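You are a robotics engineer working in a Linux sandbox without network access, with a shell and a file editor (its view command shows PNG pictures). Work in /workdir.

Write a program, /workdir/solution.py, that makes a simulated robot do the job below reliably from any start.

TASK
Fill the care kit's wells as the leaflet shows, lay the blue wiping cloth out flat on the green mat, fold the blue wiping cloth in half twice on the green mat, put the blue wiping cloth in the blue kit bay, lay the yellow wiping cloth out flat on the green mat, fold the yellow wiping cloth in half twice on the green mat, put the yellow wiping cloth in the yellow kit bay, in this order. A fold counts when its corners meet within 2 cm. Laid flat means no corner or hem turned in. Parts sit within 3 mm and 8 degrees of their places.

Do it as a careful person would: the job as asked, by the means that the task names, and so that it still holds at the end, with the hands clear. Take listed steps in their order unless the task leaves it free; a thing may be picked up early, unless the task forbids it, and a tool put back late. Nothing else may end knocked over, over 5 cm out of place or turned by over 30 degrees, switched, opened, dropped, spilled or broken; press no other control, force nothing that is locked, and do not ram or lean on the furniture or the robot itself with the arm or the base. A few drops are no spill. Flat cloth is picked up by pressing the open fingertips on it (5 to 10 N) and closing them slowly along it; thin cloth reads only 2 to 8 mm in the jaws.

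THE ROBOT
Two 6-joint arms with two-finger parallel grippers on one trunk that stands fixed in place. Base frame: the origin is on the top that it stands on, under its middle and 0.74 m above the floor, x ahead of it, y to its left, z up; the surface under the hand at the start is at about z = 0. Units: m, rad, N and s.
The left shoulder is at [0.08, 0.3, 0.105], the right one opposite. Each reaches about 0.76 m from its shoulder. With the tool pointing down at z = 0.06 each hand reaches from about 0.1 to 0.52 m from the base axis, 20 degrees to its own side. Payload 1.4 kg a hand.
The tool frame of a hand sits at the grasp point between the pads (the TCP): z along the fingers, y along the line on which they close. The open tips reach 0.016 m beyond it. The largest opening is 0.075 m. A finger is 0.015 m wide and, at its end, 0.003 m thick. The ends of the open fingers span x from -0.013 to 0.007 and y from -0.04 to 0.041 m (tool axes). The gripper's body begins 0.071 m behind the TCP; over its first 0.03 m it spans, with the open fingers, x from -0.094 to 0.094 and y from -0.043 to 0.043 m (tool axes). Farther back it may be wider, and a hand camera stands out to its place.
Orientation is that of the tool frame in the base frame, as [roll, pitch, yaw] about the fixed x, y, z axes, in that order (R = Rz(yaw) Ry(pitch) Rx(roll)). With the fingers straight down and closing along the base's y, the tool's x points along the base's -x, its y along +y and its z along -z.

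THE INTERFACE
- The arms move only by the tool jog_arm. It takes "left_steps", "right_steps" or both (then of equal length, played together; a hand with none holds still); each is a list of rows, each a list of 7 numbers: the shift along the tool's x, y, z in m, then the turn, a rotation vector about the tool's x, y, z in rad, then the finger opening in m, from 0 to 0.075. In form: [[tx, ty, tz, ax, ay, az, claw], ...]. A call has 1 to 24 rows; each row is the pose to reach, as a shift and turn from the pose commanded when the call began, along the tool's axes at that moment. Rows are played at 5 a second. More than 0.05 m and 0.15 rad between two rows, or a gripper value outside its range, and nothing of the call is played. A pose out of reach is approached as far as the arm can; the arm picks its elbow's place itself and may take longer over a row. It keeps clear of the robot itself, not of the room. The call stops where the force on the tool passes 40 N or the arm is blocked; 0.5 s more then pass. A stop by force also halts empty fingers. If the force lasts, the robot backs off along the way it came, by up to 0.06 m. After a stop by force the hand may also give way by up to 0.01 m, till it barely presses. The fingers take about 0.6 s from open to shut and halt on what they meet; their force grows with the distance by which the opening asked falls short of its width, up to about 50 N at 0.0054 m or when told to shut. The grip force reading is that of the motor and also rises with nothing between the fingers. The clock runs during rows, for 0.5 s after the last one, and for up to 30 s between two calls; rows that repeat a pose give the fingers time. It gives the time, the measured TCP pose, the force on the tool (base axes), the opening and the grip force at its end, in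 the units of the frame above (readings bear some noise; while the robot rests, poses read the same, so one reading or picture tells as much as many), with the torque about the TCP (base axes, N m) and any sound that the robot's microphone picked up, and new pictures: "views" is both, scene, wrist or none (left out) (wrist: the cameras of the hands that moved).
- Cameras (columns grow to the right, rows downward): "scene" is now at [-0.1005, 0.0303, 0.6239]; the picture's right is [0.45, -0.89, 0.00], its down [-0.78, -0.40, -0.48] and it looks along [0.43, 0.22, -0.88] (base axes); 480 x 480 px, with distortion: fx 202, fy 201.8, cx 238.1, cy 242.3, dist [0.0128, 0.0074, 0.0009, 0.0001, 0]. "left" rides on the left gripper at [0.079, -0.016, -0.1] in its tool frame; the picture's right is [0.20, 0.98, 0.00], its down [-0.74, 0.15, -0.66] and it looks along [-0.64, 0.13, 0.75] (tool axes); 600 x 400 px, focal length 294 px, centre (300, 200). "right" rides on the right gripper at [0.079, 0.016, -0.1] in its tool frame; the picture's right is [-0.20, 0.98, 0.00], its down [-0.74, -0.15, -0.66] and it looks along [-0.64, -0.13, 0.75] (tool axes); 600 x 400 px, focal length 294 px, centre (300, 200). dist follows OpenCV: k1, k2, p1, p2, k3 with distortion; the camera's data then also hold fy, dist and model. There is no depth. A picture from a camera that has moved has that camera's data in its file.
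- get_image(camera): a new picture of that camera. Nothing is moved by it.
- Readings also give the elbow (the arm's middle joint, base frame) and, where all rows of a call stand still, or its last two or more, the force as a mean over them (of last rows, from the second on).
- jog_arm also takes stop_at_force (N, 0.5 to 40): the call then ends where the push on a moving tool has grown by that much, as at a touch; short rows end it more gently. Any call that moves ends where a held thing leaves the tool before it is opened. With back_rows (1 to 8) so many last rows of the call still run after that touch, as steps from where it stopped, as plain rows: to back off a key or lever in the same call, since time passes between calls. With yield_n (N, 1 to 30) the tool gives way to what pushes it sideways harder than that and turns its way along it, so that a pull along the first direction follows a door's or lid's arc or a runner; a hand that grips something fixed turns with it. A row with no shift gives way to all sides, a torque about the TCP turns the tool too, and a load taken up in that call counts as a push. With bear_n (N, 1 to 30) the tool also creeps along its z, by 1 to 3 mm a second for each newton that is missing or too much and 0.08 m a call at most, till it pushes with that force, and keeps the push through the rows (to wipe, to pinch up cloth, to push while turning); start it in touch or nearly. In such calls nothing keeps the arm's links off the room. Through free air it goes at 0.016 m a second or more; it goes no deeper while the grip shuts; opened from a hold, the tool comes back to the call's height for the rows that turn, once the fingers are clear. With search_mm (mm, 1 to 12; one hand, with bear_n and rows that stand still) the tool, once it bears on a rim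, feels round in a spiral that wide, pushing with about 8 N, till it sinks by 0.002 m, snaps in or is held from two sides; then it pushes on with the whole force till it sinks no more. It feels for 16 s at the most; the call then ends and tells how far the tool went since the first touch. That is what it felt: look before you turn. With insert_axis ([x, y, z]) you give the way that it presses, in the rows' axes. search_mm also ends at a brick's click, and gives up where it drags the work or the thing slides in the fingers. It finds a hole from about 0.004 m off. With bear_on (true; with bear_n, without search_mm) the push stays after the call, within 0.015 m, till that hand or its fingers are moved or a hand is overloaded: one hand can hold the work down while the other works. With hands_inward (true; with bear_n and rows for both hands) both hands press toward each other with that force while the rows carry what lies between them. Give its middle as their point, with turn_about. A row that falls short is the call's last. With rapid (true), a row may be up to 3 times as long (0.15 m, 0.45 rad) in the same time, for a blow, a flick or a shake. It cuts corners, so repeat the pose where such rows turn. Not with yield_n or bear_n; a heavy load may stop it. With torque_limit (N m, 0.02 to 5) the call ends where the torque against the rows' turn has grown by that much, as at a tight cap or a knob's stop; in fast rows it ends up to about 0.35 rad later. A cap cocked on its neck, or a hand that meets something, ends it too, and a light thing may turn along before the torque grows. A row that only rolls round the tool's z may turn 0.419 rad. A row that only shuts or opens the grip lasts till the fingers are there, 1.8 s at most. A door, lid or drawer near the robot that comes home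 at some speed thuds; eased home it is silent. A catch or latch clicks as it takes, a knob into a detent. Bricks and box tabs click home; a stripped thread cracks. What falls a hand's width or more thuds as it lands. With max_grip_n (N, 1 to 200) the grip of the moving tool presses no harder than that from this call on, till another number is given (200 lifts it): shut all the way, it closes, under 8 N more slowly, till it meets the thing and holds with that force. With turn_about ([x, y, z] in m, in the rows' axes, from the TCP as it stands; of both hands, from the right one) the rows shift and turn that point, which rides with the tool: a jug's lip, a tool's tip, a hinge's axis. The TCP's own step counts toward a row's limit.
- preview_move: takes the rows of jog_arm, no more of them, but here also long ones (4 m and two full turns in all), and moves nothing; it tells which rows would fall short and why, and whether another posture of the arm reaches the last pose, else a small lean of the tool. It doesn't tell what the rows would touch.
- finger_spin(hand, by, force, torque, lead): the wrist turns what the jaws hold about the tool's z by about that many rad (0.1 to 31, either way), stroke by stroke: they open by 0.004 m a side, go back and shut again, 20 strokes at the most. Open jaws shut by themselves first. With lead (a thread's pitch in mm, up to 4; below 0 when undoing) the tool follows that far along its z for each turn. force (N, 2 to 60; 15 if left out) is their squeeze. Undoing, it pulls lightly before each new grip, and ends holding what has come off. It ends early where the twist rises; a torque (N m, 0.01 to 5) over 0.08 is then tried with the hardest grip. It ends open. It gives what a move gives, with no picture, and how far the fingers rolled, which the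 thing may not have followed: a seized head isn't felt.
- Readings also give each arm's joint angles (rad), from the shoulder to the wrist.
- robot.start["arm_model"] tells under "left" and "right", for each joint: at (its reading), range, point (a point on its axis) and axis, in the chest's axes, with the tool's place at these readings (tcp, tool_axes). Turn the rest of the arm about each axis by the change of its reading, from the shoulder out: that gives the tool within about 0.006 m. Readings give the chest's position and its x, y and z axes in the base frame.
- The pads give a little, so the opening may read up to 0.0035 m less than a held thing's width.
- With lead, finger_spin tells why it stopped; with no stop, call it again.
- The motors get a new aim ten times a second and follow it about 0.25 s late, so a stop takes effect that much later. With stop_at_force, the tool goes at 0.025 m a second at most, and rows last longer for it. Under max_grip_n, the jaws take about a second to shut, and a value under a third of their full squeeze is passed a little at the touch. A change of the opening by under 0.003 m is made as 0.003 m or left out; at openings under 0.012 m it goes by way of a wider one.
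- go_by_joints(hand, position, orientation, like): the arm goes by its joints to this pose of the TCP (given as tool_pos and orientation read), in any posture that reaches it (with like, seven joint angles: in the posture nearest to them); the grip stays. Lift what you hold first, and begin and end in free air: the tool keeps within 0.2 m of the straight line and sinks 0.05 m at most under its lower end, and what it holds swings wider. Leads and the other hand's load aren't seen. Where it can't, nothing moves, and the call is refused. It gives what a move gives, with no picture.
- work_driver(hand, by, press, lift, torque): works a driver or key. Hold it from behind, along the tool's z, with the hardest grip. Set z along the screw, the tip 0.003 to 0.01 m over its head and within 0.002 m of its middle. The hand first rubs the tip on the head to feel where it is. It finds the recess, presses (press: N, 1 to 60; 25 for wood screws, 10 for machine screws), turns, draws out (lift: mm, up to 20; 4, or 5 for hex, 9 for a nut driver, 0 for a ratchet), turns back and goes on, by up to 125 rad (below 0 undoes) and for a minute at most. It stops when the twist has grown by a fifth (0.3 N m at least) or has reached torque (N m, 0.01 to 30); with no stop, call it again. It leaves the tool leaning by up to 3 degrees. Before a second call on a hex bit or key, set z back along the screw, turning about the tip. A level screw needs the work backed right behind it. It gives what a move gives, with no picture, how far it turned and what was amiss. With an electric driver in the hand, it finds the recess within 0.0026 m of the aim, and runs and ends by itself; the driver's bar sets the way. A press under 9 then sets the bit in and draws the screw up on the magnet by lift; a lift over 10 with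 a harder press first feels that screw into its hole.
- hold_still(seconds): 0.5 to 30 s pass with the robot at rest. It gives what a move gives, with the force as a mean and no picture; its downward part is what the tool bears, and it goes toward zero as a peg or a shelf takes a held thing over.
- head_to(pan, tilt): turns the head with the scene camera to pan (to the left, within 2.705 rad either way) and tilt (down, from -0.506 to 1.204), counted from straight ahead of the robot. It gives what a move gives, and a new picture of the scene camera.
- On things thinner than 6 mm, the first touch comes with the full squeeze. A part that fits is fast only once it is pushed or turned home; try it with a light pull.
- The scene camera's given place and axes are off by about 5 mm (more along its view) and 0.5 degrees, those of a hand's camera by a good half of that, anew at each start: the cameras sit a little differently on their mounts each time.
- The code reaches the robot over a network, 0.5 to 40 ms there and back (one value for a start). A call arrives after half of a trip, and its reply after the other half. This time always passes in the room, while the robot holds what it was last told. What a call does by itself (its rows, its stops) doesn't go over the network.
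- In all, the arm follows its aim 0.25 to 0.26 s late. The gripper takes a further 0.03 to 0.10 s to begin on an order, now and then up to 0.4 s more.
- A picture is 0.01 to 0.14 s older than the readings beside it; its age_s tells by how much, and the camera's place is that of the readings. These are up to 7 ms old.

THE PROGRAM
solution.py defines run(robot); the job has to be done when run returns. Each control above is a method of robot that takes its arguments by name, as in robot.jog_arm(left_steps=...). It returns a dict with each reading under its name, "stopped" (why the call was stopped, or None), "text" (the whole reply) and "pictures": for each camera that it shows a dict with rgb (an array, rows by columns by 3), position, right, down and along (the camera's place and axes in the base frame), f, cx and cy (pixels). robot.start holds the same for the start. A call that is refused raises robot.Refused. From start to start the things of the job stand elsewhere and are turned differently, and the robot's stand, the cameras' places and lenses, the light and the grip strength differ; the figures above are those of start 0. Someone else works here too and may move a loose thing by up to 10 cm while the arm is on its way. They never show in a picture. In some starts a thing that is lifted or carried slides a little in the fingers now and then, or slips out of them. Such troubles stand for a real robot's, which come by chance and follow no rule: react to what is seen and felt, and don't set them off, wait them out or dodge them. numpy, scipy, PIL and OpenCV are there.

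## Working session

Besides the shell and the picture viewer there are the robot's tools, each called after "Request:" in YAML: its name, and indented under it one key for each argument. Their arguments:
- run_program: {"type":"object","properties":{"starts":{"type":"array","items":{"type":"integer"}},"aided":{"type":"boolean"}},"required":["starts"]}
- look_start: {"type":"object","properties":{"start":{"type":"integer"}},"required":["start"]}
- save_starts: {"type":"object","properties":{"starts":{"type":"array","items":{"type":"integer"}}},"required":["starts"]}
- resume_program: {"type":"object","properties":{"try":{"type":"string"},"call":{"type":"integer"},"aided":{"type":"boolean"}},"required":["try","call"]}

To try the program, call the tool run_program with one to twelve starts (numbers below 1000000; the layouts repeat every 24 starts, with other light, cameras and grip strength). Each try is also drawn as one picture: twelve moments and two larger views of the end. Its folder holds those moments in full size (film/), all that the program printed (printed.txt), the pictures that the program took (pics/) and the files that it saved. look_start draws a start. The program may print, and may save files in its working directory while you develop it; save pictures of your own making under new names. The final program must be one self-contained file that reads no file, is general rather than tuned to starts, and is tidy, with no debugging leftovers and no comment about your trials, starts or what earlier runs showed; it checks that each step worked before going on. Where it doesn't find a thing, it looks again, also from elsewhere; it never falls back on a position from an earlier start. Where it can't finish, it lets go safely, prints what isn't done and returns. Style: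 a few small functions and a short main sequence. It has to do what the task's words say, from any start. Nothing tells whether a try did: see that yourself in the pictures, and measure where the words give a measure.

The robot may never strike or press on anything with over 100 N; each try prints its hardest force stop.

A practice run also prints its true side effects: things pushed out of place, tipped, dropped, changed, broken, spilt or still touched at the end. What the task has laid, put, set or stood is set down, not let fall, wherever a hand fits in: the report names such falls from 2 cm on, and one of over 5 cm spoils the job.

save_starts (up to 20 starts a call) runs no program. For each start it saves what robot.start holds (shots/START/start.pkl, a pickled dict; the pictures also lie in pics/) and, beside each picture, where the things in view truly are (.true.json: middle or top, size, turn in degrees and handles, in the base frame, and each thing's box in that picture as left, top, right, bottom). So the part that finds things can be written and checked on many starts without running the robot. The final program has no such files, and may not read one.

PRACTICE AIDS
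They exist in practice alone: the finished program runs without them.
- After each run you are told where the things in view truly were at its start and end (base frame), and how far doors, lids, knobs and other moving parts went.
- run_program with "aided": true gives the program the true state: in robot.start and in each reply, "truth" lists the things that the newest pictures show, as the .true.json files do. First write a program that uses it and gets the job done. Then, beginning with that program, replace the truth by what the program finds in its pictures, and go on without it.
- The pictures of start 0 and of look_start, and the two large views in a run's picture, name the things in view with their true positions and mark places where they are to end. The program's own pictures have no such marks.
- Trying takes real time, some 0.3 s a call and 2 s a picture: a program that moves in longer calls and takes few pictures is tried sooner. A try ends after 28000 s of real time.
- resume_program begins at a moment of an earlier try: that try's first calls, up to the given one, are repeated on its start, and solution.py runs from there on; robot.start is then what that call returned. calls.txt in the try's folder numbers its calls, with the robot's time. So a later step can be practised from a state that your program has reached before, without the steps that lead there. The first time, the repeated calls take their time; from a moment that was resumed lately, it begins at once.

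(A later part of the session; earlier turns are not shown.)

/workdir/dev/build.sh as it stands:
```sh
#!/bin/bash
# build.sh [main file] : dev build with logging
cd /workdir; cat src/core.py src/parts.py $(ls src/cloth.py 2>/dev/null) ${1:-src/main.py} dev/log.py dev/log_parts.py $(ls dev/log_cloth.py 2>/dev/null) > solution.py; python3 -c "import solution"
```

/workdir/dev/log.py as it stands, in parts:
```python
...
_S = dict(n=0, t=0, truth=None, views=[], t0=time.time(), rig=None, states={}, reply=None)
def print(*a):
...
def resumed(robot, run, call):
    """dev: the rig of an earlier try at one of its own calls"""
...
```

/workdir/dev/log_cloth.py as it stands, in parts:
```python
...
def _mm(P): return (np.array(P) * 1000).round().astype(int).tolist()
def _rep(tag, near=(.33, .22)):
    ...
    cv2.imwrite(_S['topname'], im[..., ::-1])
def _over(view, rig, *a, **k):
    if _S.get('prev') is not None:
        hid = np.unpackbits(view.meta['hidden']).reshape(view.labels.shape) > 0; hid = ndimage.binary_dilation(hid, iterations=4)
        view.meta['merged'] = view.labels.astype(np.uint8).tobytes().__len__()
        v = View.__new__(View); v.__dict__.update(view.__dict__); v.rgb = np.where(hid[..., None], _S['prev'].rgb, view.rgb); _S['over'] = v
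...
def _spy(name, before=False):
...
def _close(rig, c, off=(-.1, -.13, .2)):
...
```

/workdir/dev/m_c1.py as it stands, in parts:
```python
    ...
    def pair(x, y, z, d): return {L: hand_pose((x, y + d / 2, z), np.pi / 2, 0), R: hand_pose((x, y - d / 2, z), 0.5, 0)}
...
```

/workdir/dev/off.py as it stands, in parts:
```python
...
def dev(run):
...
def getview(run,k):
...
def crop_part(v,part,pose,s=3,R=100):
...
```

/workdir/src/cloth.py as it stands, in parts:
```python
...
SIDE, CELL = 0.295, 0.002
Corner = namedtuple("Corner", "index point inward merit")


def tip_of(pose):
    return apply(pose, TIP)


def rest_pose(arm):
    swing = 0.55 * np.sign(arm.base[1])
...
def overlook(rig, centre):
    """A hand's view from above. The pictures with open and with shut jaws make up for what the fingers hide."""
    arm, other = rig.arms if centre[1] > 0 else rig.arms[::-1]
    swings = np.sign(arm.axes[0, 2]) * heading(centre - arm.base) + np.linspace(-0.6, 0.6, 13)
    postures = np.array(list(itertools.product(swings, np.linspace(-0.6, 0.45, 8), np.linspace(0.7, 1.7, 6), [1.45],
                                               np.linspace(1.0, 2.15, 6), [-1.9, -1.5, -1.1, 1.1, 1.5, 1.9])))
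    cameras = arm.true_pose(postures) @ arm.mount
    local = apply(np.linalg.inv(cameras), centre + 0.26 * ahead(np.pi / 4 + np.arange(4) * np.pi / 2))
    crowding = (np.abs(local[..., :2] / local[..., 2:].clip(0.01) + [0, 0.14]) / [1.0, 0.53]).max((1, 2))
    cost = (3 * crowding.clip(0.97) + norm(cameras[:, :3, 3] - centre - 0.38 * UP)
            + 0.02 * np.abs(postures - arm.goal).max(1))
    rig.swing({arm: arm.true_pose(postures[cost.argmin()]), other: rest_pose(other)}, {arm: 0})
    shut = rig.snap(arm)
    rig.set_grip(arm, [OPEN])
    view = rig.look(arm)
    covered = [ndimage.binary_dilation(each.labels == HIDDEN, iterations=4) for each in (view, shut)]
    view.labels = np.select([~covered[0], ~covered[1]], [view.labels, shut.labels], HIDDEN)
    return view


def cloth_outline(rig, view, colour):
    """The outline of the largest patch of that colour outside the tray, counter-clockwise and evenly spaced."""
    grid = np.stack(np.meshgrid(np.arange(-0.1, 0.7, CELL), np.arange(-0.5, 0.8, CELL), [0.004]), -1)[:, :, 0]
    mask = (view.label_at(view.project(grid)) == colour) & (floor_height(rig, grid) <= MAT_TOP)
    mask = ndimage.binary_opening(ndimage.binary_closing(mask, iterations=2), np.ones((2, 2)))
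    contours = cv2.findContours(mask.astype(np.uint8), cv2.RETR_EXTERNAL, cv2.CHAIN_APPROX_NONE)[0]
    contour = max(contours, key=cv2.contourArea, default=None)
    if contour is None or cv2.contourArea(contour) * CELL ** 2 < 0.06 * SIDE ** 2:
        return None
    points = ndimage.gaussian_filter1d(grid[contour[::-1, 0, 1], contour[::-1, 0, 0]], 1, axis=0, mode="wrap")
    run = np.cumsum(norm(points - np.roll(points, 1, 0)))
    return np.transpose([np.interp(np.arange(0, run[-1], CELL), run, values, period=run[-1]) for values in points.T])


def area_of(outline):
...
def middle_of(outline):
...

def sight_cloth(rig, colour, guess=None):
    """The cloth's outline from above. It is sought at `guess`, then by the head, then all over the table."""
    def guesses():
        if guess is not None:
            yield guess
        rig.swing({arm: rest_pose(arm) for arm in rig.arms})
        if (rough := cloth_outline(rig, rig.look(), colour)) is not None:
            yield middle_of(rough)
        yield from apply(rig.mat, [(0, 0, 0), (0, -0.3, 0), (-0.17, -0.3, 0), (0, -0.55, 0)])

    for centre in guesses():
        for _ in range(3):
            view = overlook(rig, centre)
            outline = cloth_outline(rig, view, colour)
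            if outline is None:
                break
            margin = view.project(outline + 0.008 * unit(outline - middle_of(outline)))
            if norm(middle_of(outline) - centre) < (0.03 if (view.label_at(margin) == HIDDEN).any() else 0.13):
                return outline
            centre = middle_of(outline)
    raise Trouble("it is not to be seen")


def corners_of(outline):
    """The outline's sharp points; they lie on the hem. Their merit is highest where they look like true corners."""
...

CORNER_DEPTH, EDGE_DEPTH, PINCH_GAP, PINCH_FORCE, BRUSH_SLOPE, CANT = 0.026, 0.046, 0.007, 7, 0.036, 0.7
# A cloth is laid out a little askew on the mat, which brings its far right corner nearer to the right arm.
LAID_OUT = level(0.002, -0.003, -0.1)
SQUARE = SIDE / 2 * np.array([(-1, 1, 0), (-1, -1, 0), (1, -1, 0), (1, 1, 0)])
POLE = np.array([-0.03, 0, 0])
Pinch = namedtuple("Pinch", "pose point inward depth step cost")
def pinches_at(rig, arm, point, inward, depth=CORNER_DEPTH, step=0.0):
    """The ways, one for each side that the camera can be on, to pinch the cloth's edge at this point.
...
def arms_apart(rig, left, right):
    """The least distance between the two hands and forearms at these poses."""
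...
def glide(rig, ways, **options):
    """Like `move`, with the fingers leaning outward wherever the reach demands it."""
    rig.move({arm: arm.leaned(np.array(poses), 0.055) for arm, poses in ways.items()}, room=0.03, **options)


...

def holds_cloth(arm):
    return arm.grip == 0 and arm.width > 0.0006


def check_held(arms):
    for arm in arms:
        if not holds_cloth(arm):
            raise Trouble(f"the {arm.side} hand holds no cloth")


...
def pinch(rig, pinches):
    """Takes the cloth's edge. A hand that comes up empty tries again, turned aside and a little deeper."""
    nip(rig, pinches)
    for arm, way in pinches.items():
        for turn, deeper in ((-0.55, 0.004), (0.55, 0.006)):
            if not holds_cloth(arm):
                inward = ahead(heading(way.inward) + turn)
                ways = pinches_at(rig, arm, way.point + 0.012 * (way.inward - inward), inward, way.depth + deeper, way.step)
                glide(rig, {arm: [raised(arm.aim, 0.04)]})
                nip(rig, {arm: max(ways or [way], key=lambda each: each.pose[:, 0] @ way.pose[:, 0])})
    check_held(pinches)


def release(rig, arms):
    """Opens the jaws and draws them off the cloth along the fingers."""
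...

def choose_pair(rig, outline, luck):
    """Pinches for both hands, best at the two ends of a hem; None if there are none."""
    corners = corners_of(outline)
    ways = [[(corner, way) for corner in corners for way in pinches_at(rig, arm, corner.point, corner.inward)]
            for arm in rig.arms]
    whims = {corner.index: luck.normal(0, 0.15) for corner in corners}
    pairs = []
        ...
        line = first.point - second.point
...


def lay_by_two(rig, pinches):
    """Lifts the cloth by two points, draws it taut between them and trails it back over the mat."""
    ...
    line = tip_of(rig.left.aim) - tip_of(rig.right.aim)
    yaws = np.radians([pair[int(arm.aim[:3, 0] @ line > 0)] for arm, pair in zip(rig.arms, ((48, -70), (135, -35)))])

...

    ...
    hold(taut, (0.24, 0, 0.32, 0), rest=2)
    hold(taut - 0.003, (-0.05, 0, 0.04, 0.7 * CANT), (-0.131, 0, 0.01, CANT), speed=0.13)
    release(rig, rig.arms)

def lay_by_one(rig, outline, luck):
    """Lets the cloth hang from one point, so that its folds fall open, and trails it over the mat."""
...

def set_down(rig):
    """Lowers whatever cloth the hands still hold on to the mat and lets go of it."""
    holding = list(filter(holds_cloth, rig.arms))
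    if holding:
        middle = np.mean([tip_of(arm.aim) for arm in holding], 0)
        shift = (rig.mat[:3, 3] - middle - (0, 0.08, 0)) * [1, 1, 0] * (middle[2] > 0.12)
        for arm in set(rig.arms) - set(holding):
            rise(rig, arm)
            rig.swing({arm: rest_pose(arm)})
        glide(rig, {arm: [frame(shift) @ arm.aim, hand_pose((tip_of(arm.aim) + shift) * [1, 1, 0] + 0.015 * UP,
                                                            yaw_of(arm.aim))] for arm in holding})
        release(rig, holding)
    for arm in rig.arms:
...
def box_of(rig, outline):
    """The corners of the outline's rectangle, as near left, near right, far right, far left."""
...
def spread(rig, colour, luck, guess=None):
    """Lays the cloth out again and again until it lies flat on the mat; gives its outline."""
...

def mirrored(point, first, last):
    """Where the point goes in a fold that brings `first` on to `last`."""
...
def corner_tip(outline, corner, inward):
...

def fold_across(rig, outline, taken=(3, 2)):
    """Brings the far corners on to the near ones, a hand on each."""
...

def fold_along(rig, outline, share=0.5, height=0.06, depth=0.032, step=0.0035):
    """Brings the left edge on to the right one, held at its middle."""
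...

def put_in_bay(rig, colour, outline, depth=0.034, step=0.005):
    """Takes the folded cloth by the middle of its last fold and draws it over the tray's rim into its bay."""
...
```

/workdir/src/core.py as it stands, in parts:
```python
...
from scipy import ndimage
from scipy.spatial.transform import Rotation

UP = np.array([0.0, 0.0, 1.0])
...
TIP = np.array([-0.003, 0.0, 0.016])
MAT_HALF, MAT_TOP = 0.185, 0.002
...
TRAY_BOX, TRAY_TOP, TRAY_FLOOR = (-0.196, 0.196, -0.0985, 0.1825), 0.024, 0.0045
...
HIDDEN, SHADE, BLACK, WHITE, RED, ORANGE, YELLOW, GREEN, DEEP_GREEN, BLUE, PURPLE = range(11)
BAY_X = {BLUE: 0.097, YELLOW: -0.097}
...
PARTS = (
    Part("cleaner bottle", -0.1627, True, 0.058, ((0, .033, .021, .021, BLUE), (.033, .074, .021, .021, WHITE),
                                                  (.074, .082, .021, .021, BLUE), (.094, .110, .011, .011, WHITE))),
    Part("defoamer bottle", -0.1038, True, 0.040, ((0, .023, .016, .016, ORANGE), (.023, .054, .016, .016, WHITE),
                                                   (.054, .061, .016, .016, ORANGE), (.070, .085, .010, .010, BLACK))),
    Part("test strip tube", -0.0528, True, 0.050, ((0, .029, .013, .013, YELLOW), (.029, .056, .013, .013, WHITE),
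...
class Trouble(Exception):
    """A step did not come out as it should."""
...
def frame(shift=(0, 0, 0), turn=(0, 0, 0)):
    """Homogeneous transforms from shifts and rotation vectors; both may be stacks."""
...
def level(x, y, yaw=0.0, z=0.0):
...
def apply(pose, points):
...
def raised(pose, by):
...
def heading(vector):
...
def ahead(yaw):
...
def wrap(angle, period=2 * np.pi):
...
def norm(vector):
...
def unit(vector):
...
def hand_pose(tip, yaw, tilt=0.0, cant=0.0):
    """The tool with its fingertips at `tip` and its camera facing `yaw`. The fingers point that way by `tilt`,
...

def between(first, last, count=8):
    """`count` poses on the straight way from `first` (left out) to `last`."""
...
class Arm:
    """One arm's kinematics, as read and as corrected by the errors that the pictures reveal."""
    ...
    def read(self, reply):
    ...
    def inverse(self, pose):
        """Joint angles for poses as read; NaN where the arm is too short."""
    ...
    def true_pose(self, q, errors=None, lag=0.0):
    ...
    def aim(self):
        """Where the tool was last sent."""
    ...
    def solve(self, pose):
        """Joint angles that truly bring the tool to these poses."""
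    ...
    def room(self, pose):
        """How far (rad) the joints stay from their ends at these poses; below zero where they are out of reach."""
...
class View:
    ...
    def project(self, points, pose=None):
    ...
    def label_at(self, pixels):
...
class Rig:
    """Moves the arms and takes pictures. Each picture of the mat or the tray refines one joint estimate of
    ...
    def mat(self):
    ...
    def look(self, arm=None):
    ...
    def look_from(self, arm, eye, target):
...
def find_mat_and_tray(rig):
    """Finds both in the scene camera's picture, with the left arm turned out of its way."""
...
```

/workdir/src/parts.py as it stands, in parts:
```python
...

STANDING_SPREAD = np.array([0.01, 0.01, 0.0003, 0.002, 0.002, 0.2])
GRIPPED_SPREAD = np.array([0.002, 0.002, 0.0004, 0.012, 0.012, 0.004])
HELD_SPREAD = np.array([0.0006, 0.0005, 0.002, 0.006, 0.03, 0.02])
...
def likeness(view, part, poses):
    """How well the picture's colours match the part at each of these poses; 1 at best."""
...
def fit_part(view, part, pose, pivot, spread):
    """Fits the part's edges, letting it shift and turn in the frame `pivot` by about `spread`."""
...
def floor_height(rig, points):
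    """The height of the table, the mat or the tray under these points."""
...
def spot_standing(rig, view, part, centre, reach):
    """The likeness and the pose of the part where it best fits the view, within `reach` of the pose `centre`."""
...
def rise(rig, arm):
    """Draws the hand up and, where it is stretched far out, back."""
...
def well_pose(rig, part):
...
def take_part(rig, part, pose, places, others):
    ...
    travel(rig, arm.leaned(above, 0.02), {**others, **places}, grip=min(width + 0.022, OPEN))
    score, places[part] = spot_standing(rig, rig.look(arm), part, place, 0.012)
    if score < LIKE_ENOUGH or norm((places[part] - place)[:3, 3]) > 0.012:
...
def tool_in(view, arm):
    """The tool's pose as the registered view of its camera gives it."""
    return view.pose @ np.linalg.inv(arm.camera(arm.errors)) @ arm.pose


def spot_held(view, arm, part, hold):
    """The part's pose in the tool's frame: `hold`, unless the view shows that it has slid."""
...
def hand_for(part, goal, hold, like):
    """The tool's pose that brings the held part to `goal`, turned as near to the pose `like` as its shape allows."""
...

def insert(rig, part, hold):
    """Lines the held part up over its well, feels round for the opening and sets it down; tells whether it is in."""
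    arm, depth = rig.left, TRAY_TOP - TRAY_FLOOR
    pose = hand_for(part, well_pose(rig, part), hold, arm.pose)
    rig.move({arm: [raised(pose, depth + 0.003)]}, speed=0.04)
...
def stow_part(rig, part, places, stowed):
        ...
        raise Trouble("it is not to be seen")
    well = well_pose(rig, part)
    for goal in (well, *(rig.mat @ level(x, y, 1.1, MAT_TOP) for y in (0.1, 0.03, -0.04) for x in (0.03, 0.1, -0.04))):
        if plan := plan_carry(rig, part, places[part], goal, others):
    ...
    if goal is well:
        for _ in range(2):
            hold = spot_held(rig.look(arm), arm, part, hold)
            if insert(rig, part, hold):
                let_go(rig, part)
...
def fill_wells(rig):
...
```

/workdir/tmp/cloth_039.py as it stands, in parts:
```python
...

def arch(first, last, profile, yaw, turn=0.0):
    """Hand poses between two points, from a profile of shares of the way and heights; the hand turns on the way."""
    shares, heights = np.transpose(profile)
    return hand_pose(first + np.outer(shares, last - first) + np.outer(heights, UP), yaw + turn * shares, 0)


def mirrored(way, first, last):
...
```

```bash
cd /workdir && cat > tmp/b.py <<'E'
exec(open('/workdir/dev/off.py').read())
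part=PARTS[6]; cols=[]
for run in ('010_start6','010_start0','040_start5'):
    l=[l for l in open(f'/workdir/runs/{run}/log.txt') if 'PLAN '+part.name in l][0]
    c=int(l[1:].split()[0]); V=dev(run)['views']; k=max(v['k'] for v in V if v['call']<=c)
    v=getview(run,k+1); t=[o for o in v.meta['truth'] if o['name']==part.name][0]
    P=np.linalg.inv(v.W)@level(*t['centre'][:2],np.radians(t['yaw']),MAT_TOP)
    s,f=spot_standing(v.rig,v,part,P,.02)
    cols.append(np.vstack([crop_part(v,part,P,3,110)[0][40:-40],crop_part(v,part,f,3,110)[1][40:-40]]))
cv2.imwrite('/workdir/tmp/a.png',np.hstack(cols)[...,::-1])
E
python3 tmp/b.py
```

```text
(no output)
```

View /workdir/tmp/a.png

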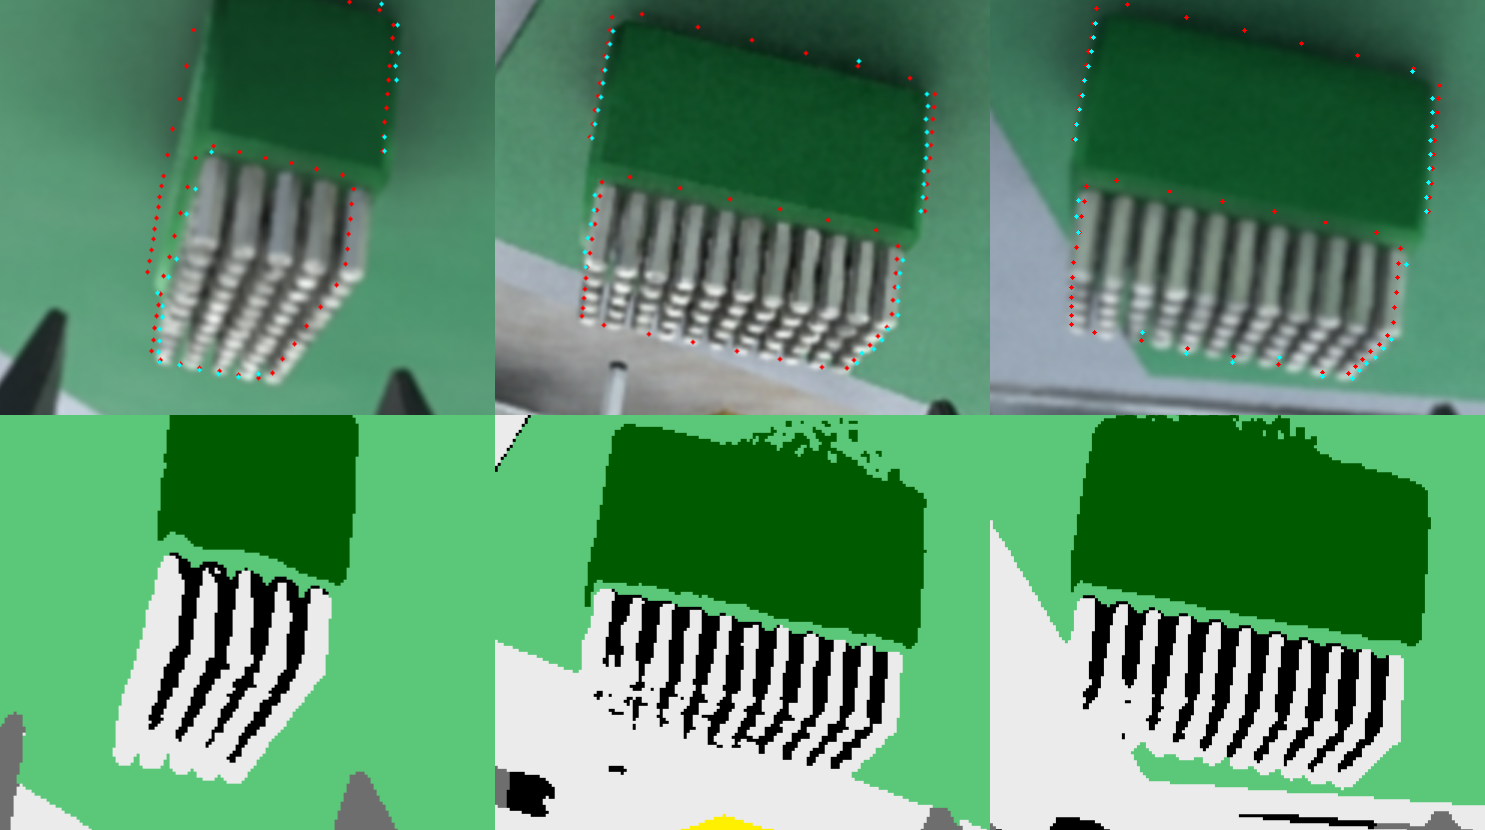

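```bash
cd /workdir && cp src/cloth.py tmp/cloth_047.py && cat > tmp/ed.py <<'E'
import re
def sub(path, old, new, count=1):
    s=open(path).read(); assert old in s, old[:60]; open(path,'w').write(s.replace(old,new,count))
def func(path, name, new, indent=''):
    """replace a whole def"""
    s=open(path).read(); a=s.index(f'\n{indent}def {name}(')+1
    m=re.search(r'\n\n+(?=' + (r'\S' if not indent else r'(?:    )?\S') + ')', s[a:]); b=a+m.start() if m else len(s.rstrip('\n'))
    new=new.strip('\n')
    open(path,'w').write(s[:a]+new+s[b:] if new else s[:a]+s[b:].lstrip('\n'))
C,P,L='/workdir/src/core.py','/workdir/src/parts.py','/workdir/src/cloth.py'
E
python3 - <<'E'
exec(open('/workdir/tmp/ed.py').read())
func(C,'leaned','''
    def unwound(self, pose, room):
        """These poses, turned about the fingers as far as the wrist's roll needs."""
        for _ in range(2):
            roll = self.inverse(pose)[..., 5]
            pose = pose @ frame(TIP, (roll.clip(*self.limits[5] + [room, -room]) - roll)[..., None]
                                * (self.axes[5] @ self.tool[:3, :3])) @ frame(-TIP)
        return pose

    def leaned(self, pose, room=0.04):
        """These poses, with the fingers leaning outward about their tips as far as the joints need."""
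        tip = tip_of(pose)
        leans = np.multiply.outer(np.radians(np.arange(100)), unit(np.cross(tip - self.base, UP)))
        poses = self.unwound(frame(tip, leans) @ frame(-tip) @ pose, room + 0.07)
        fits = self.room(poses) > room
        if not fits.any(0).all():
            raise Trouble(f"the {self.side} hand does not reach {tip[~fits.any(0)][0].round(2)}")
        return np.take_along_axis(poses, fits.argmax(0)[None, ..., None, None], 0)[0]
''','    ')
func(L,'tip_of','')
sub(C,'def between(','''def tip_of(pose):
    return apply(pose, TIP)


def between(''')
# parts
func(P,'spot_standing','''
def spot_standing(rig, view, part, centre, reach, turned=True):
    """The likeness and the pose of the part where it best fits the view, within `reach` of the pose `centre`."""
    steps = np.arange(-reach, reach, 0.004)
    feet = apply(centre, np.stack(np.meshgrid(steps, steps, [0.0]), -1).reshape(-1, 3))
    feet[:, 2] = floor_height(rig, feet)
    key = next(band for band in part.bands if band[4] != WHITE)
    front = feet + UP * np.mean(key[:2]) + key[3] * unit(view.eye - feet) * [1, 1, 0]
    feet = feet[(view.label_at(view.project(front)) == key[4]) | (reach < 0.03)]
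    feet = feet[(feet[:, 2] < TRAY_TOP) & (norm(feet - rig.left.base) > 0.075)]
    if not len(feet):
        return 0, None
    turns = heading(centre[:, 0]) + np.radians(np.arange(0, 180, 6) if turned and not part.round else [0])
    poses = frame(feet, turns[:, None, None] * UP).reshape(-1, 4, 4)
    pose = poses[(likeness(view, part, poses) + 0.15 * (poses[:, 2, 3] == MAT_TOP)).argmax()]
    fit = fit_part(view, part, pose, pose, np.r_[STANDING_SPREAD, 0.2 if turned else 0.005])
    return likeness(view, part, fit[None])[0] - 0.1 * (pose[2, 3] != MAT_TOP), fit
''')
sub(P,'0.002, 0.002, 0.2])\nGRIPPED','0.002, 0.002])\nGRIPPED')
sub(P,'part, place, 0.012)','part, place, 0.012, turned=False)')
sub(P,'''    well = well_pose(rig, part)
''','''    if not part.round:
        spot = places[part][:3, 3]
        places[part] = spot_standing(rig, rig.look_from(arm, spot + 0.24 * UP, spot), part, places[part], 0.02)[1]
    well = well_pose(rig, part)
''')
sub(P,'def insert(rig, part, hold):','def insert(rig, part, hold, twist):')
sub(P,'pose = hand_for(part, well_pose(rig, part), hold, arm.pose)','pose = hand_for(part, well_pose(rig, part) @ level(0, 0, twist), hold, arm.pose)')
sub(P,'''        for _ in range(2):
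            hold = spot_held(rig.look(arm), arm, part, hold)
            if insert(rig, part, hold):''','''        for twist in (0, 0.04, -0.04):
            hold = spot_held(rig.look(arm), arm, part, hold)
            if insert(rig, part, hold, twist):''')
# cloth seeing
sub(L,'''Corner = namedtuple(''','''TABLE = np.stack(np.meshgrid(np.arange(-0.1, 0.7, CELL), np.arange(-0.5, 0.8, CELL), [0.004]), -1)[:, :, 0]
Corner = namedtuple(''')
sub(L,'centre + 0.26 * ahead','centre + 0.24 * ahead'); sub(L,'+ [0, 0.14]) / [1.0, 0.53]','+ [0, 0.21]) / [1.0, 0.46]')
sub(L,'''"""A hand's view from above. The pictures with open and with shut jaws make up for what the fingers hide."""''','''"""The table's colours as a hand sees them from above, with open and with shut jaws so that they hide less."""''')
sub(L,'''HIDDEN)
    return view
''','''HIDDEN)
    return view.label_at(view.project(TABLE))
''')
func(L,'cloth_outline','''
def cloth_outline(rig, labels, colour):
    """The outline of the largest patch of that colour outside the tray, counter-clockwise and evenly spaced."""
    mask = (labels == colour) & (floor_height(rig, TABLE) <= MAT_TOP)
    mask = ndimage.binary_opening(ndimage.binary_closing(mask, iterations=2), np.ones((2, 2)))
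    contours = cv2.findContours(mask.astype(np.uint8), cv2.RETR_EXTERNAL, cv2.CHAIN_APPROX_NONE)[0]
    contour = max(contours, key=cv2.contourArea, default=None)
    if contour is None or cv2.contourArea(contour) * CELL ** 2 < 0.06 * SIDE ** 2:
        return None
    points = ndimage.gaussian_filter1d(TABLE[contour[::-1, 0, 1], contour[::-1, 0, 0]], 1, axis=0, mode="wrap")
    run = np.cumsum(norm(points - np.roll(points, 1, 0)))
    return np.transpose([np.interp(np.arange(0, run[-1], CELL), run, values, period=run[-1]) for values in points.T])
''')
func(L,'sight_cloth','''
def likely_places(rig, colour, guess):
    """Where to seek the cloth: at `guess`, then where the head sees it, then all over the table."""
    if guess is not None:
        yield guess
    rig.swing({arm: rest_pose(arm) for arm in rig.arms})
    view = rig.look()
    if (rough := cloth_outline(rig, view.label_at(view.project(TABLE)), colour)) is not None:
        yield middle_of(rough)
    yield from apply(rig.mat, [(0, 0, 0), (0, -0.3, 0), (-0.17, -0.3, 0), (0, -0.55, 0)])


def sight_cloth(rig, colour, guess=None):
    """The cloth's outline from above; what one view hides of it is taken from the next."""
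    for centre in likely_places(rig, colour, guess):
        labels = HIDDEN
        for aside in ((0, 0, 0), (-0.05, 0.04, 0), (0.05, -0.04, 0), (0.04, 0.06, 0)):
            labels = np.where(labels == HIDDEN, overlook(rig, centre + aside), labels)
            if (outline := cloth_outline(rig, labels, colour)) is None:
                break
            if norm(middle_of(outline) - centre) > 0.13:
                labels = HIDDEN
            elif KDTree(TABLE[labels == HIDDEN]).query(outline)[0].min() > 0.006:
                break
            centre = middle_of(outline)
        if outline is not None:
            return outline
    raise Trouble("it is not to be seen")
''')
sub(C,'from scipy.spatial.transform','from scipy.spatial import KDTree\nfrom scipy.spatial.transform')
sub(L,'CORNER_DEPTH, EDGE_DEPTH, PINCH_GAP, PINCH_FORCE, BRUSH_SLOPE, CANT = 0.026, 0.046,','CORNER_DEPTH, PINCH_GAP, PINCH_FORCE, BRUSH_SLOPE, CANT = 0.026,')
func(L,'holds_cloth','''
def holds_cloth(arm, least=0.0003):
    return arm.grip == 0 and arm.width > least
''')
sub(L,'''            if not holds_cloth(arm):
                inward =''','''            if not holds_cloth(arm, 0.001):
                release(rig, [arm])
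                inward =''')
sub(L,'''                glide(rig, {arm: [raised(arm.aim, 0.04)]})
''','')
func(L,'yaw_of','')
func(L,'choose_pair','''
def yaw_of(arm, pose):
    """Where the hand's camera faces, counted on past a half turn as far as the wrist is wound."""
    swing = heading(tip_of(pose) - arm.base)
    return swing + wrap(heading(pose[:, 1]) - np.pi / 2 - swing)


def yaws_abreast(rig, left, right):
    """The yaws of the hands at these poses, once the line between them has been turned to run from right to left."""
    turn = wrap(np.pi / 2 - heading(tip_of(left) - tip_of(right)))
    return turn + np.array([yaw_of(rig.left, left), yaw_of(rig.right, right)])


def choose_pair(rig, outline, luck):
    """Pinches for both hands, best at the two ends of a hem that was not laid down last; None if there are none."""
    corners = corners_of(outline)
    ways = [[(corner, way) for corner in corners for way in pinches_at(rig, arm, corner.point, corner.inward)]
            for arm in rig.arms]
    merits = {corner.index: corner.merit + luck.normal(0, 0.15) for corner in corners}
    pairs = []
    for (first, left), (second, right) in itertools.product(*ways):
        line, yaws = first.point - second.point, yaws_abreast(rig, left.pose, right.pose)
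        around = CELL * abs(wrap(first.index - second.index, len(outline)))
        hem = abs(norm(line) - SIDE) < 0.035 and around < 1.15 * norm(line)
        diagonal = norm(line) > SIDE + 0.035 and min(first.merit, second.merit) > 0.5
        again = norm(apply(rig.mat @ LAID_OUT, SQUARE[:2]) - [first.point, second.point]).max() < 0.05
        merit = (merits[first.index] + merits[second.index] + 1.2 * hem - 1.5 * diagonal - again
                 + 4 * min(norm(line), 0.26) + 0.3 * unit(line)[1]
                 - left.cost - right.cost - np.sum(0.2 * (yaws < 0) + 0.5 * (np.abs(yaws) > np.pi)))
        if norm(line) > 0.15 and unit(line)[1] > -0.3 + 0.6 * (line[0] > 0):
            pairs.append((merit, left, right))
    for _, left, right in sorted(pairs, key=lambda pair: -pair[0]):
        hovers = (arm.leaned(raised(way.pose, 0.12)) for arm, way in zip(rig.arms, (left, right)))
        if min(arms_apart(rig, left.pose, right.pose), arms_apart(rig, *hovers)) > 0.06:
            return dict(zip(rig.arms, (left, right)))
    return None
''')
sub(L,"    yaws = np.radians([pair[int(arm.aim[:3, 0] @ line > 0)] for arm, pair in zip(rig.arms, ((48, -70), (135, -35)))])","    yaws = np.radians(np.where(yaws_abreast(rig, rig.left.aim, rig.right.aim) > 0, (48, 135), (-70, -35)))")
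sub(L,'(-0.131, 0, 0.01, CANT)','(-0.137, 0, 0.01, CANT)')
func(L,'lay_by_one','''
def trail(rig, arm):
    """Lets the cloth hang from one hand, so that its folds fall open, and trails it over the mat."""
    places = np.array([(0.11, -0.4, 0.44), (0.11, -0.4, 0.37), (0.03, -0.04, 0.07), (0.02, 0, 0.006)])
    places[:, 1] += 0.13 if arm is rig.left else -0.06
    glide(rig, {arm: [raised(arm.aim, max(0, 0.16 - arm.aim[2, 3])), *rig.mat @ hand_pose(places, 0.3)]}, speed=0.2)
    release(rig, [arm])


def lay_by_one(rig, outline, luck):
    ways = [(corner.merit - way.cost + luck.normal(0, 0.15), arm, way) for corner in corners_of(outline)
            for arm in rig.arms for way in pinches_at(rig, arm, corner.point, corner.inward)]
    if not ways:
        raise Trouble("no edge of it is within reach")
    _, arm, way = max(ways, key=lambda each: each[0])
    rig.swing({other: rest_pose(other) for other in rig.arms if other is not arm})
    pinch(rig, {arm: way})
    trail(rig, arm)
''')
func(L,'set_down','''
def set_down(rig):
    """Lays whatever cloth a hand still holds aloft on the mat, lets go of it and lifts both hands clear."""
    carrier = next((arm for arm in rig.arms if holds_cloth(arm) and tip_of(arm.pose)[2] > 0.04), None)
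    for arm in sorted(rig.arms, key=lambda arm: arm is carrier):
        with contextlib.suppress(Trouble):
            trail(rig, arm) if arm is carrier else release(rig, [arm])
        with contextlib.suppress(Trouble):
            rise(rig, arm)
            if carrier:
                rig.swing({arm: rest_pose(arm)})
''')
func(L,'fold_across','''
def fold_across(rig, outline):
    """Brings the near corners on to the far ones, a hand on each."""
    box = box_of(rig, outline)
    inward = unit(box.mean(0) - box)
    pinches = {arm: min(pinches_at(rig, arm, corner_tip(outline, corner, way), way), key=lambda each: each.pose[1, 0])
               for arm, corner, way in zip(rig.arms, box, inward)}
    pinch(rig, pinches)
    yaws = np.array([yaw_of(arm, way.pose) for arm, way in pinches.items()])
    turns = wrap(heading(inward[[3, 2]]) - np.pi / 2 - [0.2, 0] - yaws)

    def carry(inset, *profile, **options):
        ends = box + np.sqrt(2) * inset * inward
        glide(rig, {arm: arch(ends[index], ends[3 - index] + TOP_LEAD, profile, yaws[index], turns[index])
                    for index, arm in enumerate(rig.arms)}, **options)
        check_held(rig.arms)

    carry(0.008, (0.05, 0.025), (0.3, 0.08), (0.5, 0.09), speed=0.1, rest=1)
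    taut = norm(tip_of(rig.left.pose) - tip_of(rig.right.pose))
    carry((SIDE - taut) / 2 + 0.002, (0.6, 0.065), (0.85, 0.022), (1, 0.008), speed=0.06, rest=4)
    release(rig, rig.arms)
''')
func(L,'arch','''
def arch(first, last, profile, yaw, turn=0.0):
    """Hand poses between two points, from a profile of shares of the way and heights. The hand rolls over on the way."""
    shares, heights = np.transpose(profile)
    return hand_pose(first + np.outer(shares, last - first) + np.outer(heights, UP), yaw + turn * shares, 0, -CANT * shares)
''')
func(L,'fold_along','''
def fold_along(rig, outline):
    """Brings the left edge on to the right one, held near the first fold, where its two layers stay together."""
    arm, box = rig.left, box_of(rig, outline)
    first, last = box[[0, 1]] + 0.25 * (box[[3, 2]] - box[[0, 1]])
    way = min(pinches_at(rig, arm, first, unit(last - first), 0.032, 0.0035), key=lambda each: each.pose[0, 0])
    pinch(rig, {arm: way})
    profile = (0.05, 0.025), (0.25, 0.044), (0.5, 0.05), (0.7, 0.04), (0.87, 0.028), (1, 0.012)
    glide(rig, {arm: arch(first + 0.024 * way.inward, last - 0.022 * way.inward, profile, yaw_of(arm, way.pose))},
          speed=0.08, rest=3)
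    check_held([arm])
    release(rig, [arm])
''')
func(L,'mirrored','')
func(L,'put_in_bay','''
def put_in_bay(rig, colour, outline):
    """Takes the folded cloth by the middle of its last fold and draws it in a curve over the tray's rim into its bay."""
    arm, box = rig.left, box_of(rig, outline)
    spine, hems = box[[0, 3]].mean(0), box[[1, 2]].mean(0)
    pinch(rig, {arm: min(pinches_at(rig, arm, spine, unit(hems - spine), 0.034, 0.005), key=lambda way: way.pose[0, 0])})
    start, bay = tip_of(arm.aim), rig.tray @ level(BAY_X[colour], 0, 0, TRAY_FLOOR)
    last = norm(hems - spine) / 2 - 0.014
    rim = apply(bay, (0, -0.12, 0.06))
    curve = CubicHermiteSpline((0, 1), (start, rim), 0.13 * np.array([unit(spine - hems) + 0.3 * UP, bay[:3, 1]]))
    shares = np.linspace(0.1, 1, 10)
    glide(rig, {arm: [*hand_pose(curve(shares), heading(curve(shares, 1)) - np.pi / 2),
                      *bay @ hand_pose([(0, last - 0.04, 0.04), (0, last, 0.012)], 0)]}, speed=0.08, rest=2)
    check_held([arm])
    release(rig, [arm])
''')
sub(C,'from scipy.spatial import KDTree','from scipy.interpolate import CubicHermiteSpline\nfrom scipy.spatial import KDTree')
sub(L,'POLE = np','''# The first fold's top layer unrolls beyond the hands, and runs ahead of the lower one in the second fold.
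TOP_LEAD = np.array([-0.005, -0.004, 0])
POLE = np''')
# dev logging
D='/workdir/dev/log_cloth.py'
sub(D,'''def _over(view, rig, *a, **k):
''','''def _over(labels, rig, *a, **k):
    view = _S['cur']
''')
E
cat > dev/m_f1.py <<'E'


def _gaps(tag, near):
    P = _rep(tag, near)
    if P is None: return
    D = P[:, None] - P; d = np.sort(norm(D[..., :2])[np.triu_indices(4, 1)]); d3 = np.sort(norm(D)[np.triu_indices(4, 1)])
    print('RESULT', tag, *((_mm(d[:2]), _mm(d3[:2])) if tag == 'half' else (_mm(d[-1]), _mm(d3[-1]))))


def run(robot):
    k = int(os.getcwd().split('start')[-1]); dry = os.environ.get('DRY'); rig = Rig(robot) if not dry else resumed(robot, '010_start1', 163)
    if not dry: find_mat_and_tray(rig); fill_wells(rig)
    _spy('release', True); _spy('nip')
    rise(rig, rig.left); luck = np.random.default_rng(k)
    for colour in (BLUE, YELLOW):
        print('CLOTH', colour)
        for attempt in range(2):
            try:
                o = spread(rig, colour, luck, rig.mat[:3, 3] if attempt else None) if not dry else sight_cloth(rig, colour); box = box_of(rig, o)
                print('FOLD1'); fold_across(rig, o)
                o = sight_cloth(rig, colour, apply(rig.mat, (.07, 0, 0))); _gaps('half', (.4, .25))
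                if abs(area_of(o) / SIDE ** 2 - .5) > .09: raise Trouble('bad half')
                _close(rig, box[3], (-.03, -.03, .24)); _close(rig, box[2], (-.03, .03, .24))
                print('FOLD2'); fold_along(rig, o)
                o = sight_cloth(rig, colour, apply(rig.mat, (.07, -.07, 0))); _gaps('quarter', (.4, .2))
                if abs(area_of(o) / SIDE ** 2 - .25) > .07: raise Trouble('bad quarter')
                _close(rig, box[2], (-.03, .03, .24))
                print('BAY'); put_in_bay(rig, colour, o)
                c = apply(rig.tray, (BAY_X[colour], 0, 0)); rise(rig, rig.left); _close(rig, c, (0, -.03, .3)); _gaps('bay', c[:2]); break
            except Trouble as t:
                print('TROUBLE', t); set_down(rig)
                if 'lie flat' in str(t): return
        else: return
E
dev/build.sh dev/m_f1.py && FROM=f,N,Q python3 dev/dry.py 018_start1 | grep -v "after\|before" | cut -c1-160 | tail -24
```

```text
[226 82s] CLOTH 6
[231 88s] FOLD1
[231 88s] PINCH [('left', [211, 401], 'yaw', 39, 'tilt', 1, 0.0), ('right', [183, 121], 'yaw', -231, 'tilt', 1, 0.0)]
[236 99s]   nip [('left', 0.003), ('right', 0.003)]
[238 99s]   widths [0.003, 0.003]
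[242 106s]   release at [[483, 366, 12], [455, 92, 12]] aim [[483, 366, 12], [455, 92, 12]] [0.003, 0.003]
[251 113s] half [[169, 377, 17], [457, 368, 3], [448, 75, 3], [163, 94, 6]] sides [288, 293, 286, 283] open 0.99 top 0.017 
[251 113s] RESULT half [283, 286] [283, 286]
[255 118s] FOLD2
[255 118s] PINCH [('left', [387, 378], 'yaw', -6, 'tilt', 5, 0.0)]
[260 127s]   nip [('left', 0.003)]
[261 127s]   widths [0.003]
[263 131s]   release at [[361, 118, 16]] aim [[361, 118, 16]] [0.003]
[271 138s] quarter [[169, 377, 17], [457, 368, 3], [448, 75, 3], [163, 94, 6]] sides [288, 293, 286, 283] open 0.99 top 0.017 
[271 138s] RESULT quarter 411 411
[273 140s] BAY
[273 140s] PINCH [('left', [409, 226], 'yaw', -6, 'tilt', 7, 0.0)]
[278 149s]   nip [('left', 0.003)]
[279 149s]   widths [0.003]
[282 158s]   release at [[209, 614, 16]] aim [[209, 615, 16]] [0.003]
[289 165s] bay [[169, 377, 17], [457, 368, 3], [448, 75, 3], [163, 94, 6]] sides [288, 293, 286, 283] open 0.99 top 0.017 
[289 165s] RESULT bay 411 411
[289 165s] END real 5 cpu 6 pics 44
```

```bash
cd /workdir && cat > dev/outl.py <<'E'
"""outl.py RUNGLOB out.pkl : outlines of all sightings"""
exec(open('/workdir/dev/off.py').read())
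O=[]
for run in sorted(os.path.basename(p) for p in glob.glob(f'/workdir/runs/{sys.argv[1]}*')):
    colour=BLUE
    for l in open(f'/workdir/runs/{run}/log.txt'):
        if 'CLOTH' in l: colour=int(l.split()[-1])
        if 'SIGHT v' in l:
            k=int(l.split()[4]); v,s=getview(run,k),getview(run,k-1)
            cov=[ndimage.binary_dilation(e.labels==HIDDEN,iterations=4) for e in (v,s)]
            v.labels=np.select([~cov[0],~cov[1]],[v.labels,s.labels],HIDDEN)
            o=cloth_outline(v.rig,v.label_at(v.project(TABLE)),colour)
            if o is not None: O.append((run,int(l[1:].split()[0]),colour,o))
            if v.meta['cam']=='left': np.save('/workdir/tmp/hid.npy',v.labels==HIDDEN)
pickle.dump(O,open(sys.argv[2],'wb')); print(len(O))
E
python3 dev/outl.py 040 tmp/o40.pkl
cat > dev/m_dry.py <<'E'


def run(robot):
    rig = resumed(robot, '010_start1', 163); rise(rig, rig.left); luck = np.random.default_rng(0); hid = np.load('/workdir/tmp/hid.npy')
    for name, call, colour, o in pickle.load(open('/workdir/tmp/o40.pkl', 'rb')):
        overlook(rig, rig.mat[:3, 3] if middle_of(o)[1] > .1 else middle_of(o)); v = _S['cur']; v.labels = np.where(hid, HIDDEN, GREEN)
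        m = KDTree(TABLE[v.label_at(v.project(TABLE)) == HIDDEN]).query(o)[0].min()
        pair = choose_pair(rig, o, luck); msg = ''
        try: lay_by_two(rig, pair) if pair else lay_by_one(rig, o, luck)
        except Trouble as t: msg = str(t); set_down(rig)
        if msg or m < .008 or not pair: builtins.print(name, call, colour, 'margin', round(m, 3), 'eye', v.eye, bool(pair), msg)
E
dev/build.sh dev/m_dry.py && time python3 dev/dry.py 018_start1 | grep -v "^\[" | cut -c1-160 | head -30; tail -2 /tmp/025_start1/log.txt | cut -c1-300
```

```text
49
040_start0 297 9 margin 0.0 eye [0.2816 0.0307 0.3006] True 
040_start0 350 9 margin 0.012 eye [0.2816 0.0307 0.3006] True the right hand does not reach [ 0.16 -0.02  0.01]
040_start0 375 9 margin 0.006 eye [0.2816 0.0307 0.3006] True 
040_start0 398 9 margin 0.004 eye [0.2816 0.0307 0.3006] True 
040_start1 254 9 margin 0.0 eye [0.2816 0.0307 0.3006] True 
040_start11 214 9 margin 0.0 eye [0.2816 0.0307 0.3006] True 
040_start2 195 9 margin 0.0 eye [0.2816 0.0307 0.3006] True 
040_start4 206 9 margin 0.02 eye [0.2816 0.0307 0.3006] True the left hand does not reach [0.27 0.4  0.03]
040_start5 205 9 margin 0.0 eye [0.2816 0.0307 0.3006] True the left hand does not reach [0.27 0.4  0.03]
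040_start5 242 9 margin 0.0 eye [0.2816 0.0307 0.3006] True the left hand does not reach [0.27 0.4  0.03]
040_start5 280 9 margin 0.0 eye [0.2816 0.0307 0.3006] True 
040_start5 307 9 margin 0.003 eye [0.2816 0.0307 0.3006] True 
040_start5 371 9 margin 0.0 eye [0.2816 0.0307 0.3006] True 
040_start8 237 9 margin 0.0 eye [0.2816 0.0307 0.3006] True 
040_start8 275 9 margin 0.007 eye [0.2816 0.0307 0.3006] True 
040_start8 299 9 margin 0.006 eye [0.2816 0.0307 0.3006] True 
040_start8 325 9 margin 0.007 eye [0.2816 0.0307 0.3006] True 
040_start8 442 9 margin 0.004 eye [0.2816 0.0307 0.3006] True 
040_start8 458 9 margin 0.036 eye [0.2816 0.0307 0.3006] True the left hand does not reach [0.27 0.4  0.03]
040_start8 482 6 margin 0.089 eye [ 0.1464 -0.0608  0.4982] True the left hand does not reach [0.27 0.4  0.03]
040_start9 209 9 margin 0.0 eye [0.2816 0.0307 0.3006] True 
040_start9 246 9 margin 0.0 eye [0.2816 0.0307 0.3006] True 
040_start9 359 9 margin 0.0 eye [0.2816 0.0307 0.3006] True 
040_start9 384 9 margin 0.0 eye [0.2816 0.0307 0.3006] True 
040_start9 439 9 margin 0.006 eye [0.2816 0.0307 0.3006] True 
040_start9 475 9 margin 0.026 eye [0.2816 0.0307 0.3006] True the right hand does not reach [ 0.16 -0.03  0.01]
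040_start9 499 6 margin 0.088 eye [ 0.1424 -0.0594  0.4982] True the left hand does not reach [0.27 0.4  0.03]

[1719 2050s]   release at [[346, 380, 6]] aim [[346, 380, 6]] [0.003]
[1724 2056s] END real 126 cpu 125 pics 98
real	2m6.170s
user	2m4.555s
sys	0m0.652s
```

```bash
cd /workdir && grep -n "0.24 \* ahead\|0.21\]) /" src/cloth.py | cut -c1-140; grep -n "def unwound\|def trail\|def likely_places" src/*.py; python3 - <<'E' | head -30
exec(open('/workdir/dev/off.py').read())
d=dev('010_start1'); arms=[]
for m in d['arms']:
    a=Arm.__new__(Arm); a.__dict__.update(m); arms.append(a)
print(arms[0].limits.T, arms[0].errors[:6])
for a,p,yaw in ((arms[0],(.27,.4,.03),-76),(arms[1],(.16,-.02,.01),-41)):
    pose=hand_pose(np.array(p),np.radians(yaw),0,-.6); tip=tip_of(pose)
    for l in (0,10,20,40):
        P=frame(tip,np.radians(l)*unit(np.cross(tip-a.base,UP)))@frame(-tip)@pose
        print(a.side,l,a.inverse(P),a.solve(a.unwound(P,.125)),a.room(a.unwound(P,.125)))
E
```

```text
22:    local = apply(np.linalg.inv(cameras), centre + 0.24 * ahead(np.pi / 4 + np.arange(4) * np.pi / 2))
23:    crowding = (np.abs(local[..., :2] / local[..., 2:].clip(0.01) + [0, 0.21]) / [1.0, 0.46]).max((1, 2))
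src/cloth.py:56:def likely_places(rig, colour, guess):
src/cloth.py:317:def trail(rig, arm):
src/core.py:206:    def unwound(self, pose, room):
[[-2.583 -1.536  0.035 -1.536  0.035 -2.059]
 [ 3.019  2.059  3.054  1.536  3.107  2.059]] [ 0.002 -0.002 -0.007  0.045  0.01   0.013]
left 0 [-0.286 -0.766  2.791  0.516  1.548 -1.605] [-0.282 -0.761  2.779  0.488  1.544 -1.614] 0.07489142869001614
left 10 [-0.247 -0.982  2.949  0.403  1.595 -1.595] [-0.243 -0.975  2.937  0.372  1.592 -1.604] -0.08285459176154825
left 20 [-0.198 -1.251  3.103  0.348  1.658 -1.592] [-0.194 -1.235  3.091  0.308  1.655 -1.602] -0.2364959362236368
left 40 [-0.084  3.296 -3.033  1.596  1.805 -1.635] [-0.08   3.453 -3.018  1.388  1.802 -1.647] -3.2532115632875596
right 0 [ 1.223 -0.344  2.7    0.218  1.776  1.879] [ 1.223 -0.344  2.7    0.218  1.776  1.879] 0.15433446415878443
right 10 [ 1.223 -0.427  2.884 -0.058  1.775  1.879] [ 1.223 -0.427  2.884 -0.058  1.775  1.879] -0.030159977545769767
right 20 [ 1.222 -0.404  3.064 -0.436  1.774  1.879] [ 1.222 -0.404  3.064 -0.436  1.774  1.879] -0.20955189856823947
right 40 [ 1.221  1.238  3.241 -2.604  1.772  1.881] [ 1.221  1.238  3.241 -2.604  1.772  1.881] -1.0677616862602666
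```

```bash
cd /workdir && python3 - <<'E'
exec(open('/workdir/tmp/ed.py').read())
sub(L,'centre + 0.24 * ahead','centre + 0.26 * ahead'); sub(L,'+ [0, 0.21]) / [1.0, 0.46]','+ [0, 0.14]) / [1.0, 0.53]')
sub(C,'np.radians(np.arange(100))','np.radians(sorted(range(-40, 100), key=abs))')
sub(C,'with the fingers leaning outward about their tips','with the fingers leaning in or out about their tips')
sub(L,'with the fingers leaning outward wherever','with the fingers leaning wherever')
E
sed -i 's/if msg or m < .008 or not pair/if msg or not pair or (m < .006 and area_of(o) > .9 * SIDE ** 2)/' dev/m_dry.py
dev/build.sh dev/m_dry.py && time python3 dev/dry.py 018_start1 | grep -v "^\[" | cut -c1-160 | head -20; tail -1 /tmp/025_start1/log.txt | cut -c1-300
```

```text
040_start0 350 9 margin 0.0 eye [0.2475 0.1468 0.3639] True 
040_start0 375 9 margin 0.0 eye [0.2475 0.1468 0.3639] True 
040_start0 398 9 margin 0.0 eye [0.2475 0.1468 0.3639] True 
040_start11 214 9 margin 0.0 eye [0.2475 0.1468 0.3639] True 
040_start11 239 9 margin 0.0 eye [0.2475 0.1468 0.3639] True 
040_start2 229 9 margin 0.0 eye [0.2475 0.1468 0.3639] True 
040_start8 261 9 margin 0.0 eye [0.2475 0.1468 0.3639] True 
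040_start8 275 9 margin 0.0 eye [0.2475 0.1468 0.3639] True 
040_start8 299 9 margin 0.0 eye [0.2475 0.1468 0.3639] True 
040_start8 325 9 margin 0.0 eye [0.2475 0.1468 0.3639] True 
040_start8 350 9 margin 0.0 eye [0.2475 0.1468 0.3639] True 
040_start8 364 9 margin 0.0 eye [0.2475 0.1468 0.3639] True 
040_start8 389 9 margin 0.0 eye [0.2475 0.1468 0.3639] True 
040_start8 422 9 margin 0.0 eye [0.2475 0.1468 0.3639] True 
040_start9 384 9 margin 0.0 eye [0.2475 0.1468 0.3639] True 
040_start9 415 9 margin 0.0 eye [0.2475 0.1468 0.3639] True 
040_start9 439 9 margin 0.0 eye [0.2475 0.1468 0.3639] True 

[1662 1968s] END real 131 cpu 132 pics 98
real	2m11.888s
user	2m11.079s
sys	0m0.665s
```

```bash
cd /workdir && python3 - <<'E' | head -30
exec(open('/workdir/dev/off.py').read())
hid=np.load('/workdir/tmp/hid.npy'); print([(c,int(hid[:,c].argmax())) for c in range(10,600,20)])
a=Arm.__new__(Arm); a.__dict__.update(dev('010_start1')['arms'][0]); centre=np.array([.335,.25,0])
swings=np.sign(a.axes[0,2])*heading(centre-a.base)+np.linspace(-.6,.6,13)
Q=np.array(list(itertools.product(swings,np.linspace(-.6,.45,8),np.linspace(.7,1.7,6),[1.45],np.linspace(1,2.15,6),np.linspace(-1.9,1.9,11))))
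cam=a.true_pose(Q)@a.mount
for R in (.26,.24,.225):
  loc=apply(np.linalg.inv(cam),centre+R*ahead(np.pi/4+np.arange(4)*np.pi/2)); px=loc[...,:2]/loc[...,2:].clip(.01)*294+[300,200]
  for lim in (310,280,250,220):
    ok=((px>[5,5])&(px<[595,lim])).all((1,2)); d=np.where(ok,norm(cam[:,:3,3]-centre-.38*UP),9); i=d.argmin(); print(R,lim,ok.sum(),cam[i,:3,3],Q[i])
E
```

```text
[(10, 315), (30, 306), (50, 322), (70, 322), (90, 322), (110, 322), (130, 322), (150, 309), (170, 306), (190, 322), (210, 322), (230, 322), (250, 322), (270, 309), (290, 322), (310, 322), (330, 321), (350, 306), (370, 272), (390, 304), (410, 322), (430, 322), (450, 322), (470, 322), (490, 322), (510, 322), (530, 322), (550, 322), (570, 322), (590, 314)]
0.26 310 46 [0.212 0.149 0.391] [ 0.08 -0.45  1.7   1.45  1.23  1.52]
0.26 280 1 [ 0.227 -0.011  0.301] [0.78 0.   1.5  1.45 1.69 1.9 ]
0.26 250 0 [0.053 0.374 0.585] [-0.42 -0.6   0.7   1.45  1.   -1.9 ]
0.26 220 0 [0.053 0.374 0.585] [-0.42 -0.6   0.7   1.45  1.   -1.9 ]
0.24 310 170 [0.332 0.139 0.351] [0.08 0.   1.5  1.45 1.23 1.52]
0.24 280 21 [0.224 0.07  0.386] [ 0.58 -0.3   1.5   1.45  1.69  1.9 ]
0.24 250 0 [0.053 0.374 0.585] [-0.42 -0.6   0.7   1.45  1.   -1.9 ]
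0.24 220 0 [0.053 0.374 0.585] [-0.42 -0.6   0.7   1.45  1.   -1.9 ]
0.225 310 344 [0.317 0.219 0.373] [-0.22  0.    1.5   1.45  1.    1.14]
0.225 280 72 [0.282 0.07  0.375] [0.38 0.   1.3  1.45 1.46 1.52]
0.225 250 1 [ 0.278 -0.031  0.122] [0.78 0.45 1.5  1.45 1.92 1.9 ]
0.225 220 0 [0.053 0.374 0.585] [-0.42 -0.6   0.7   1.45  1.   -1.9 ]
```

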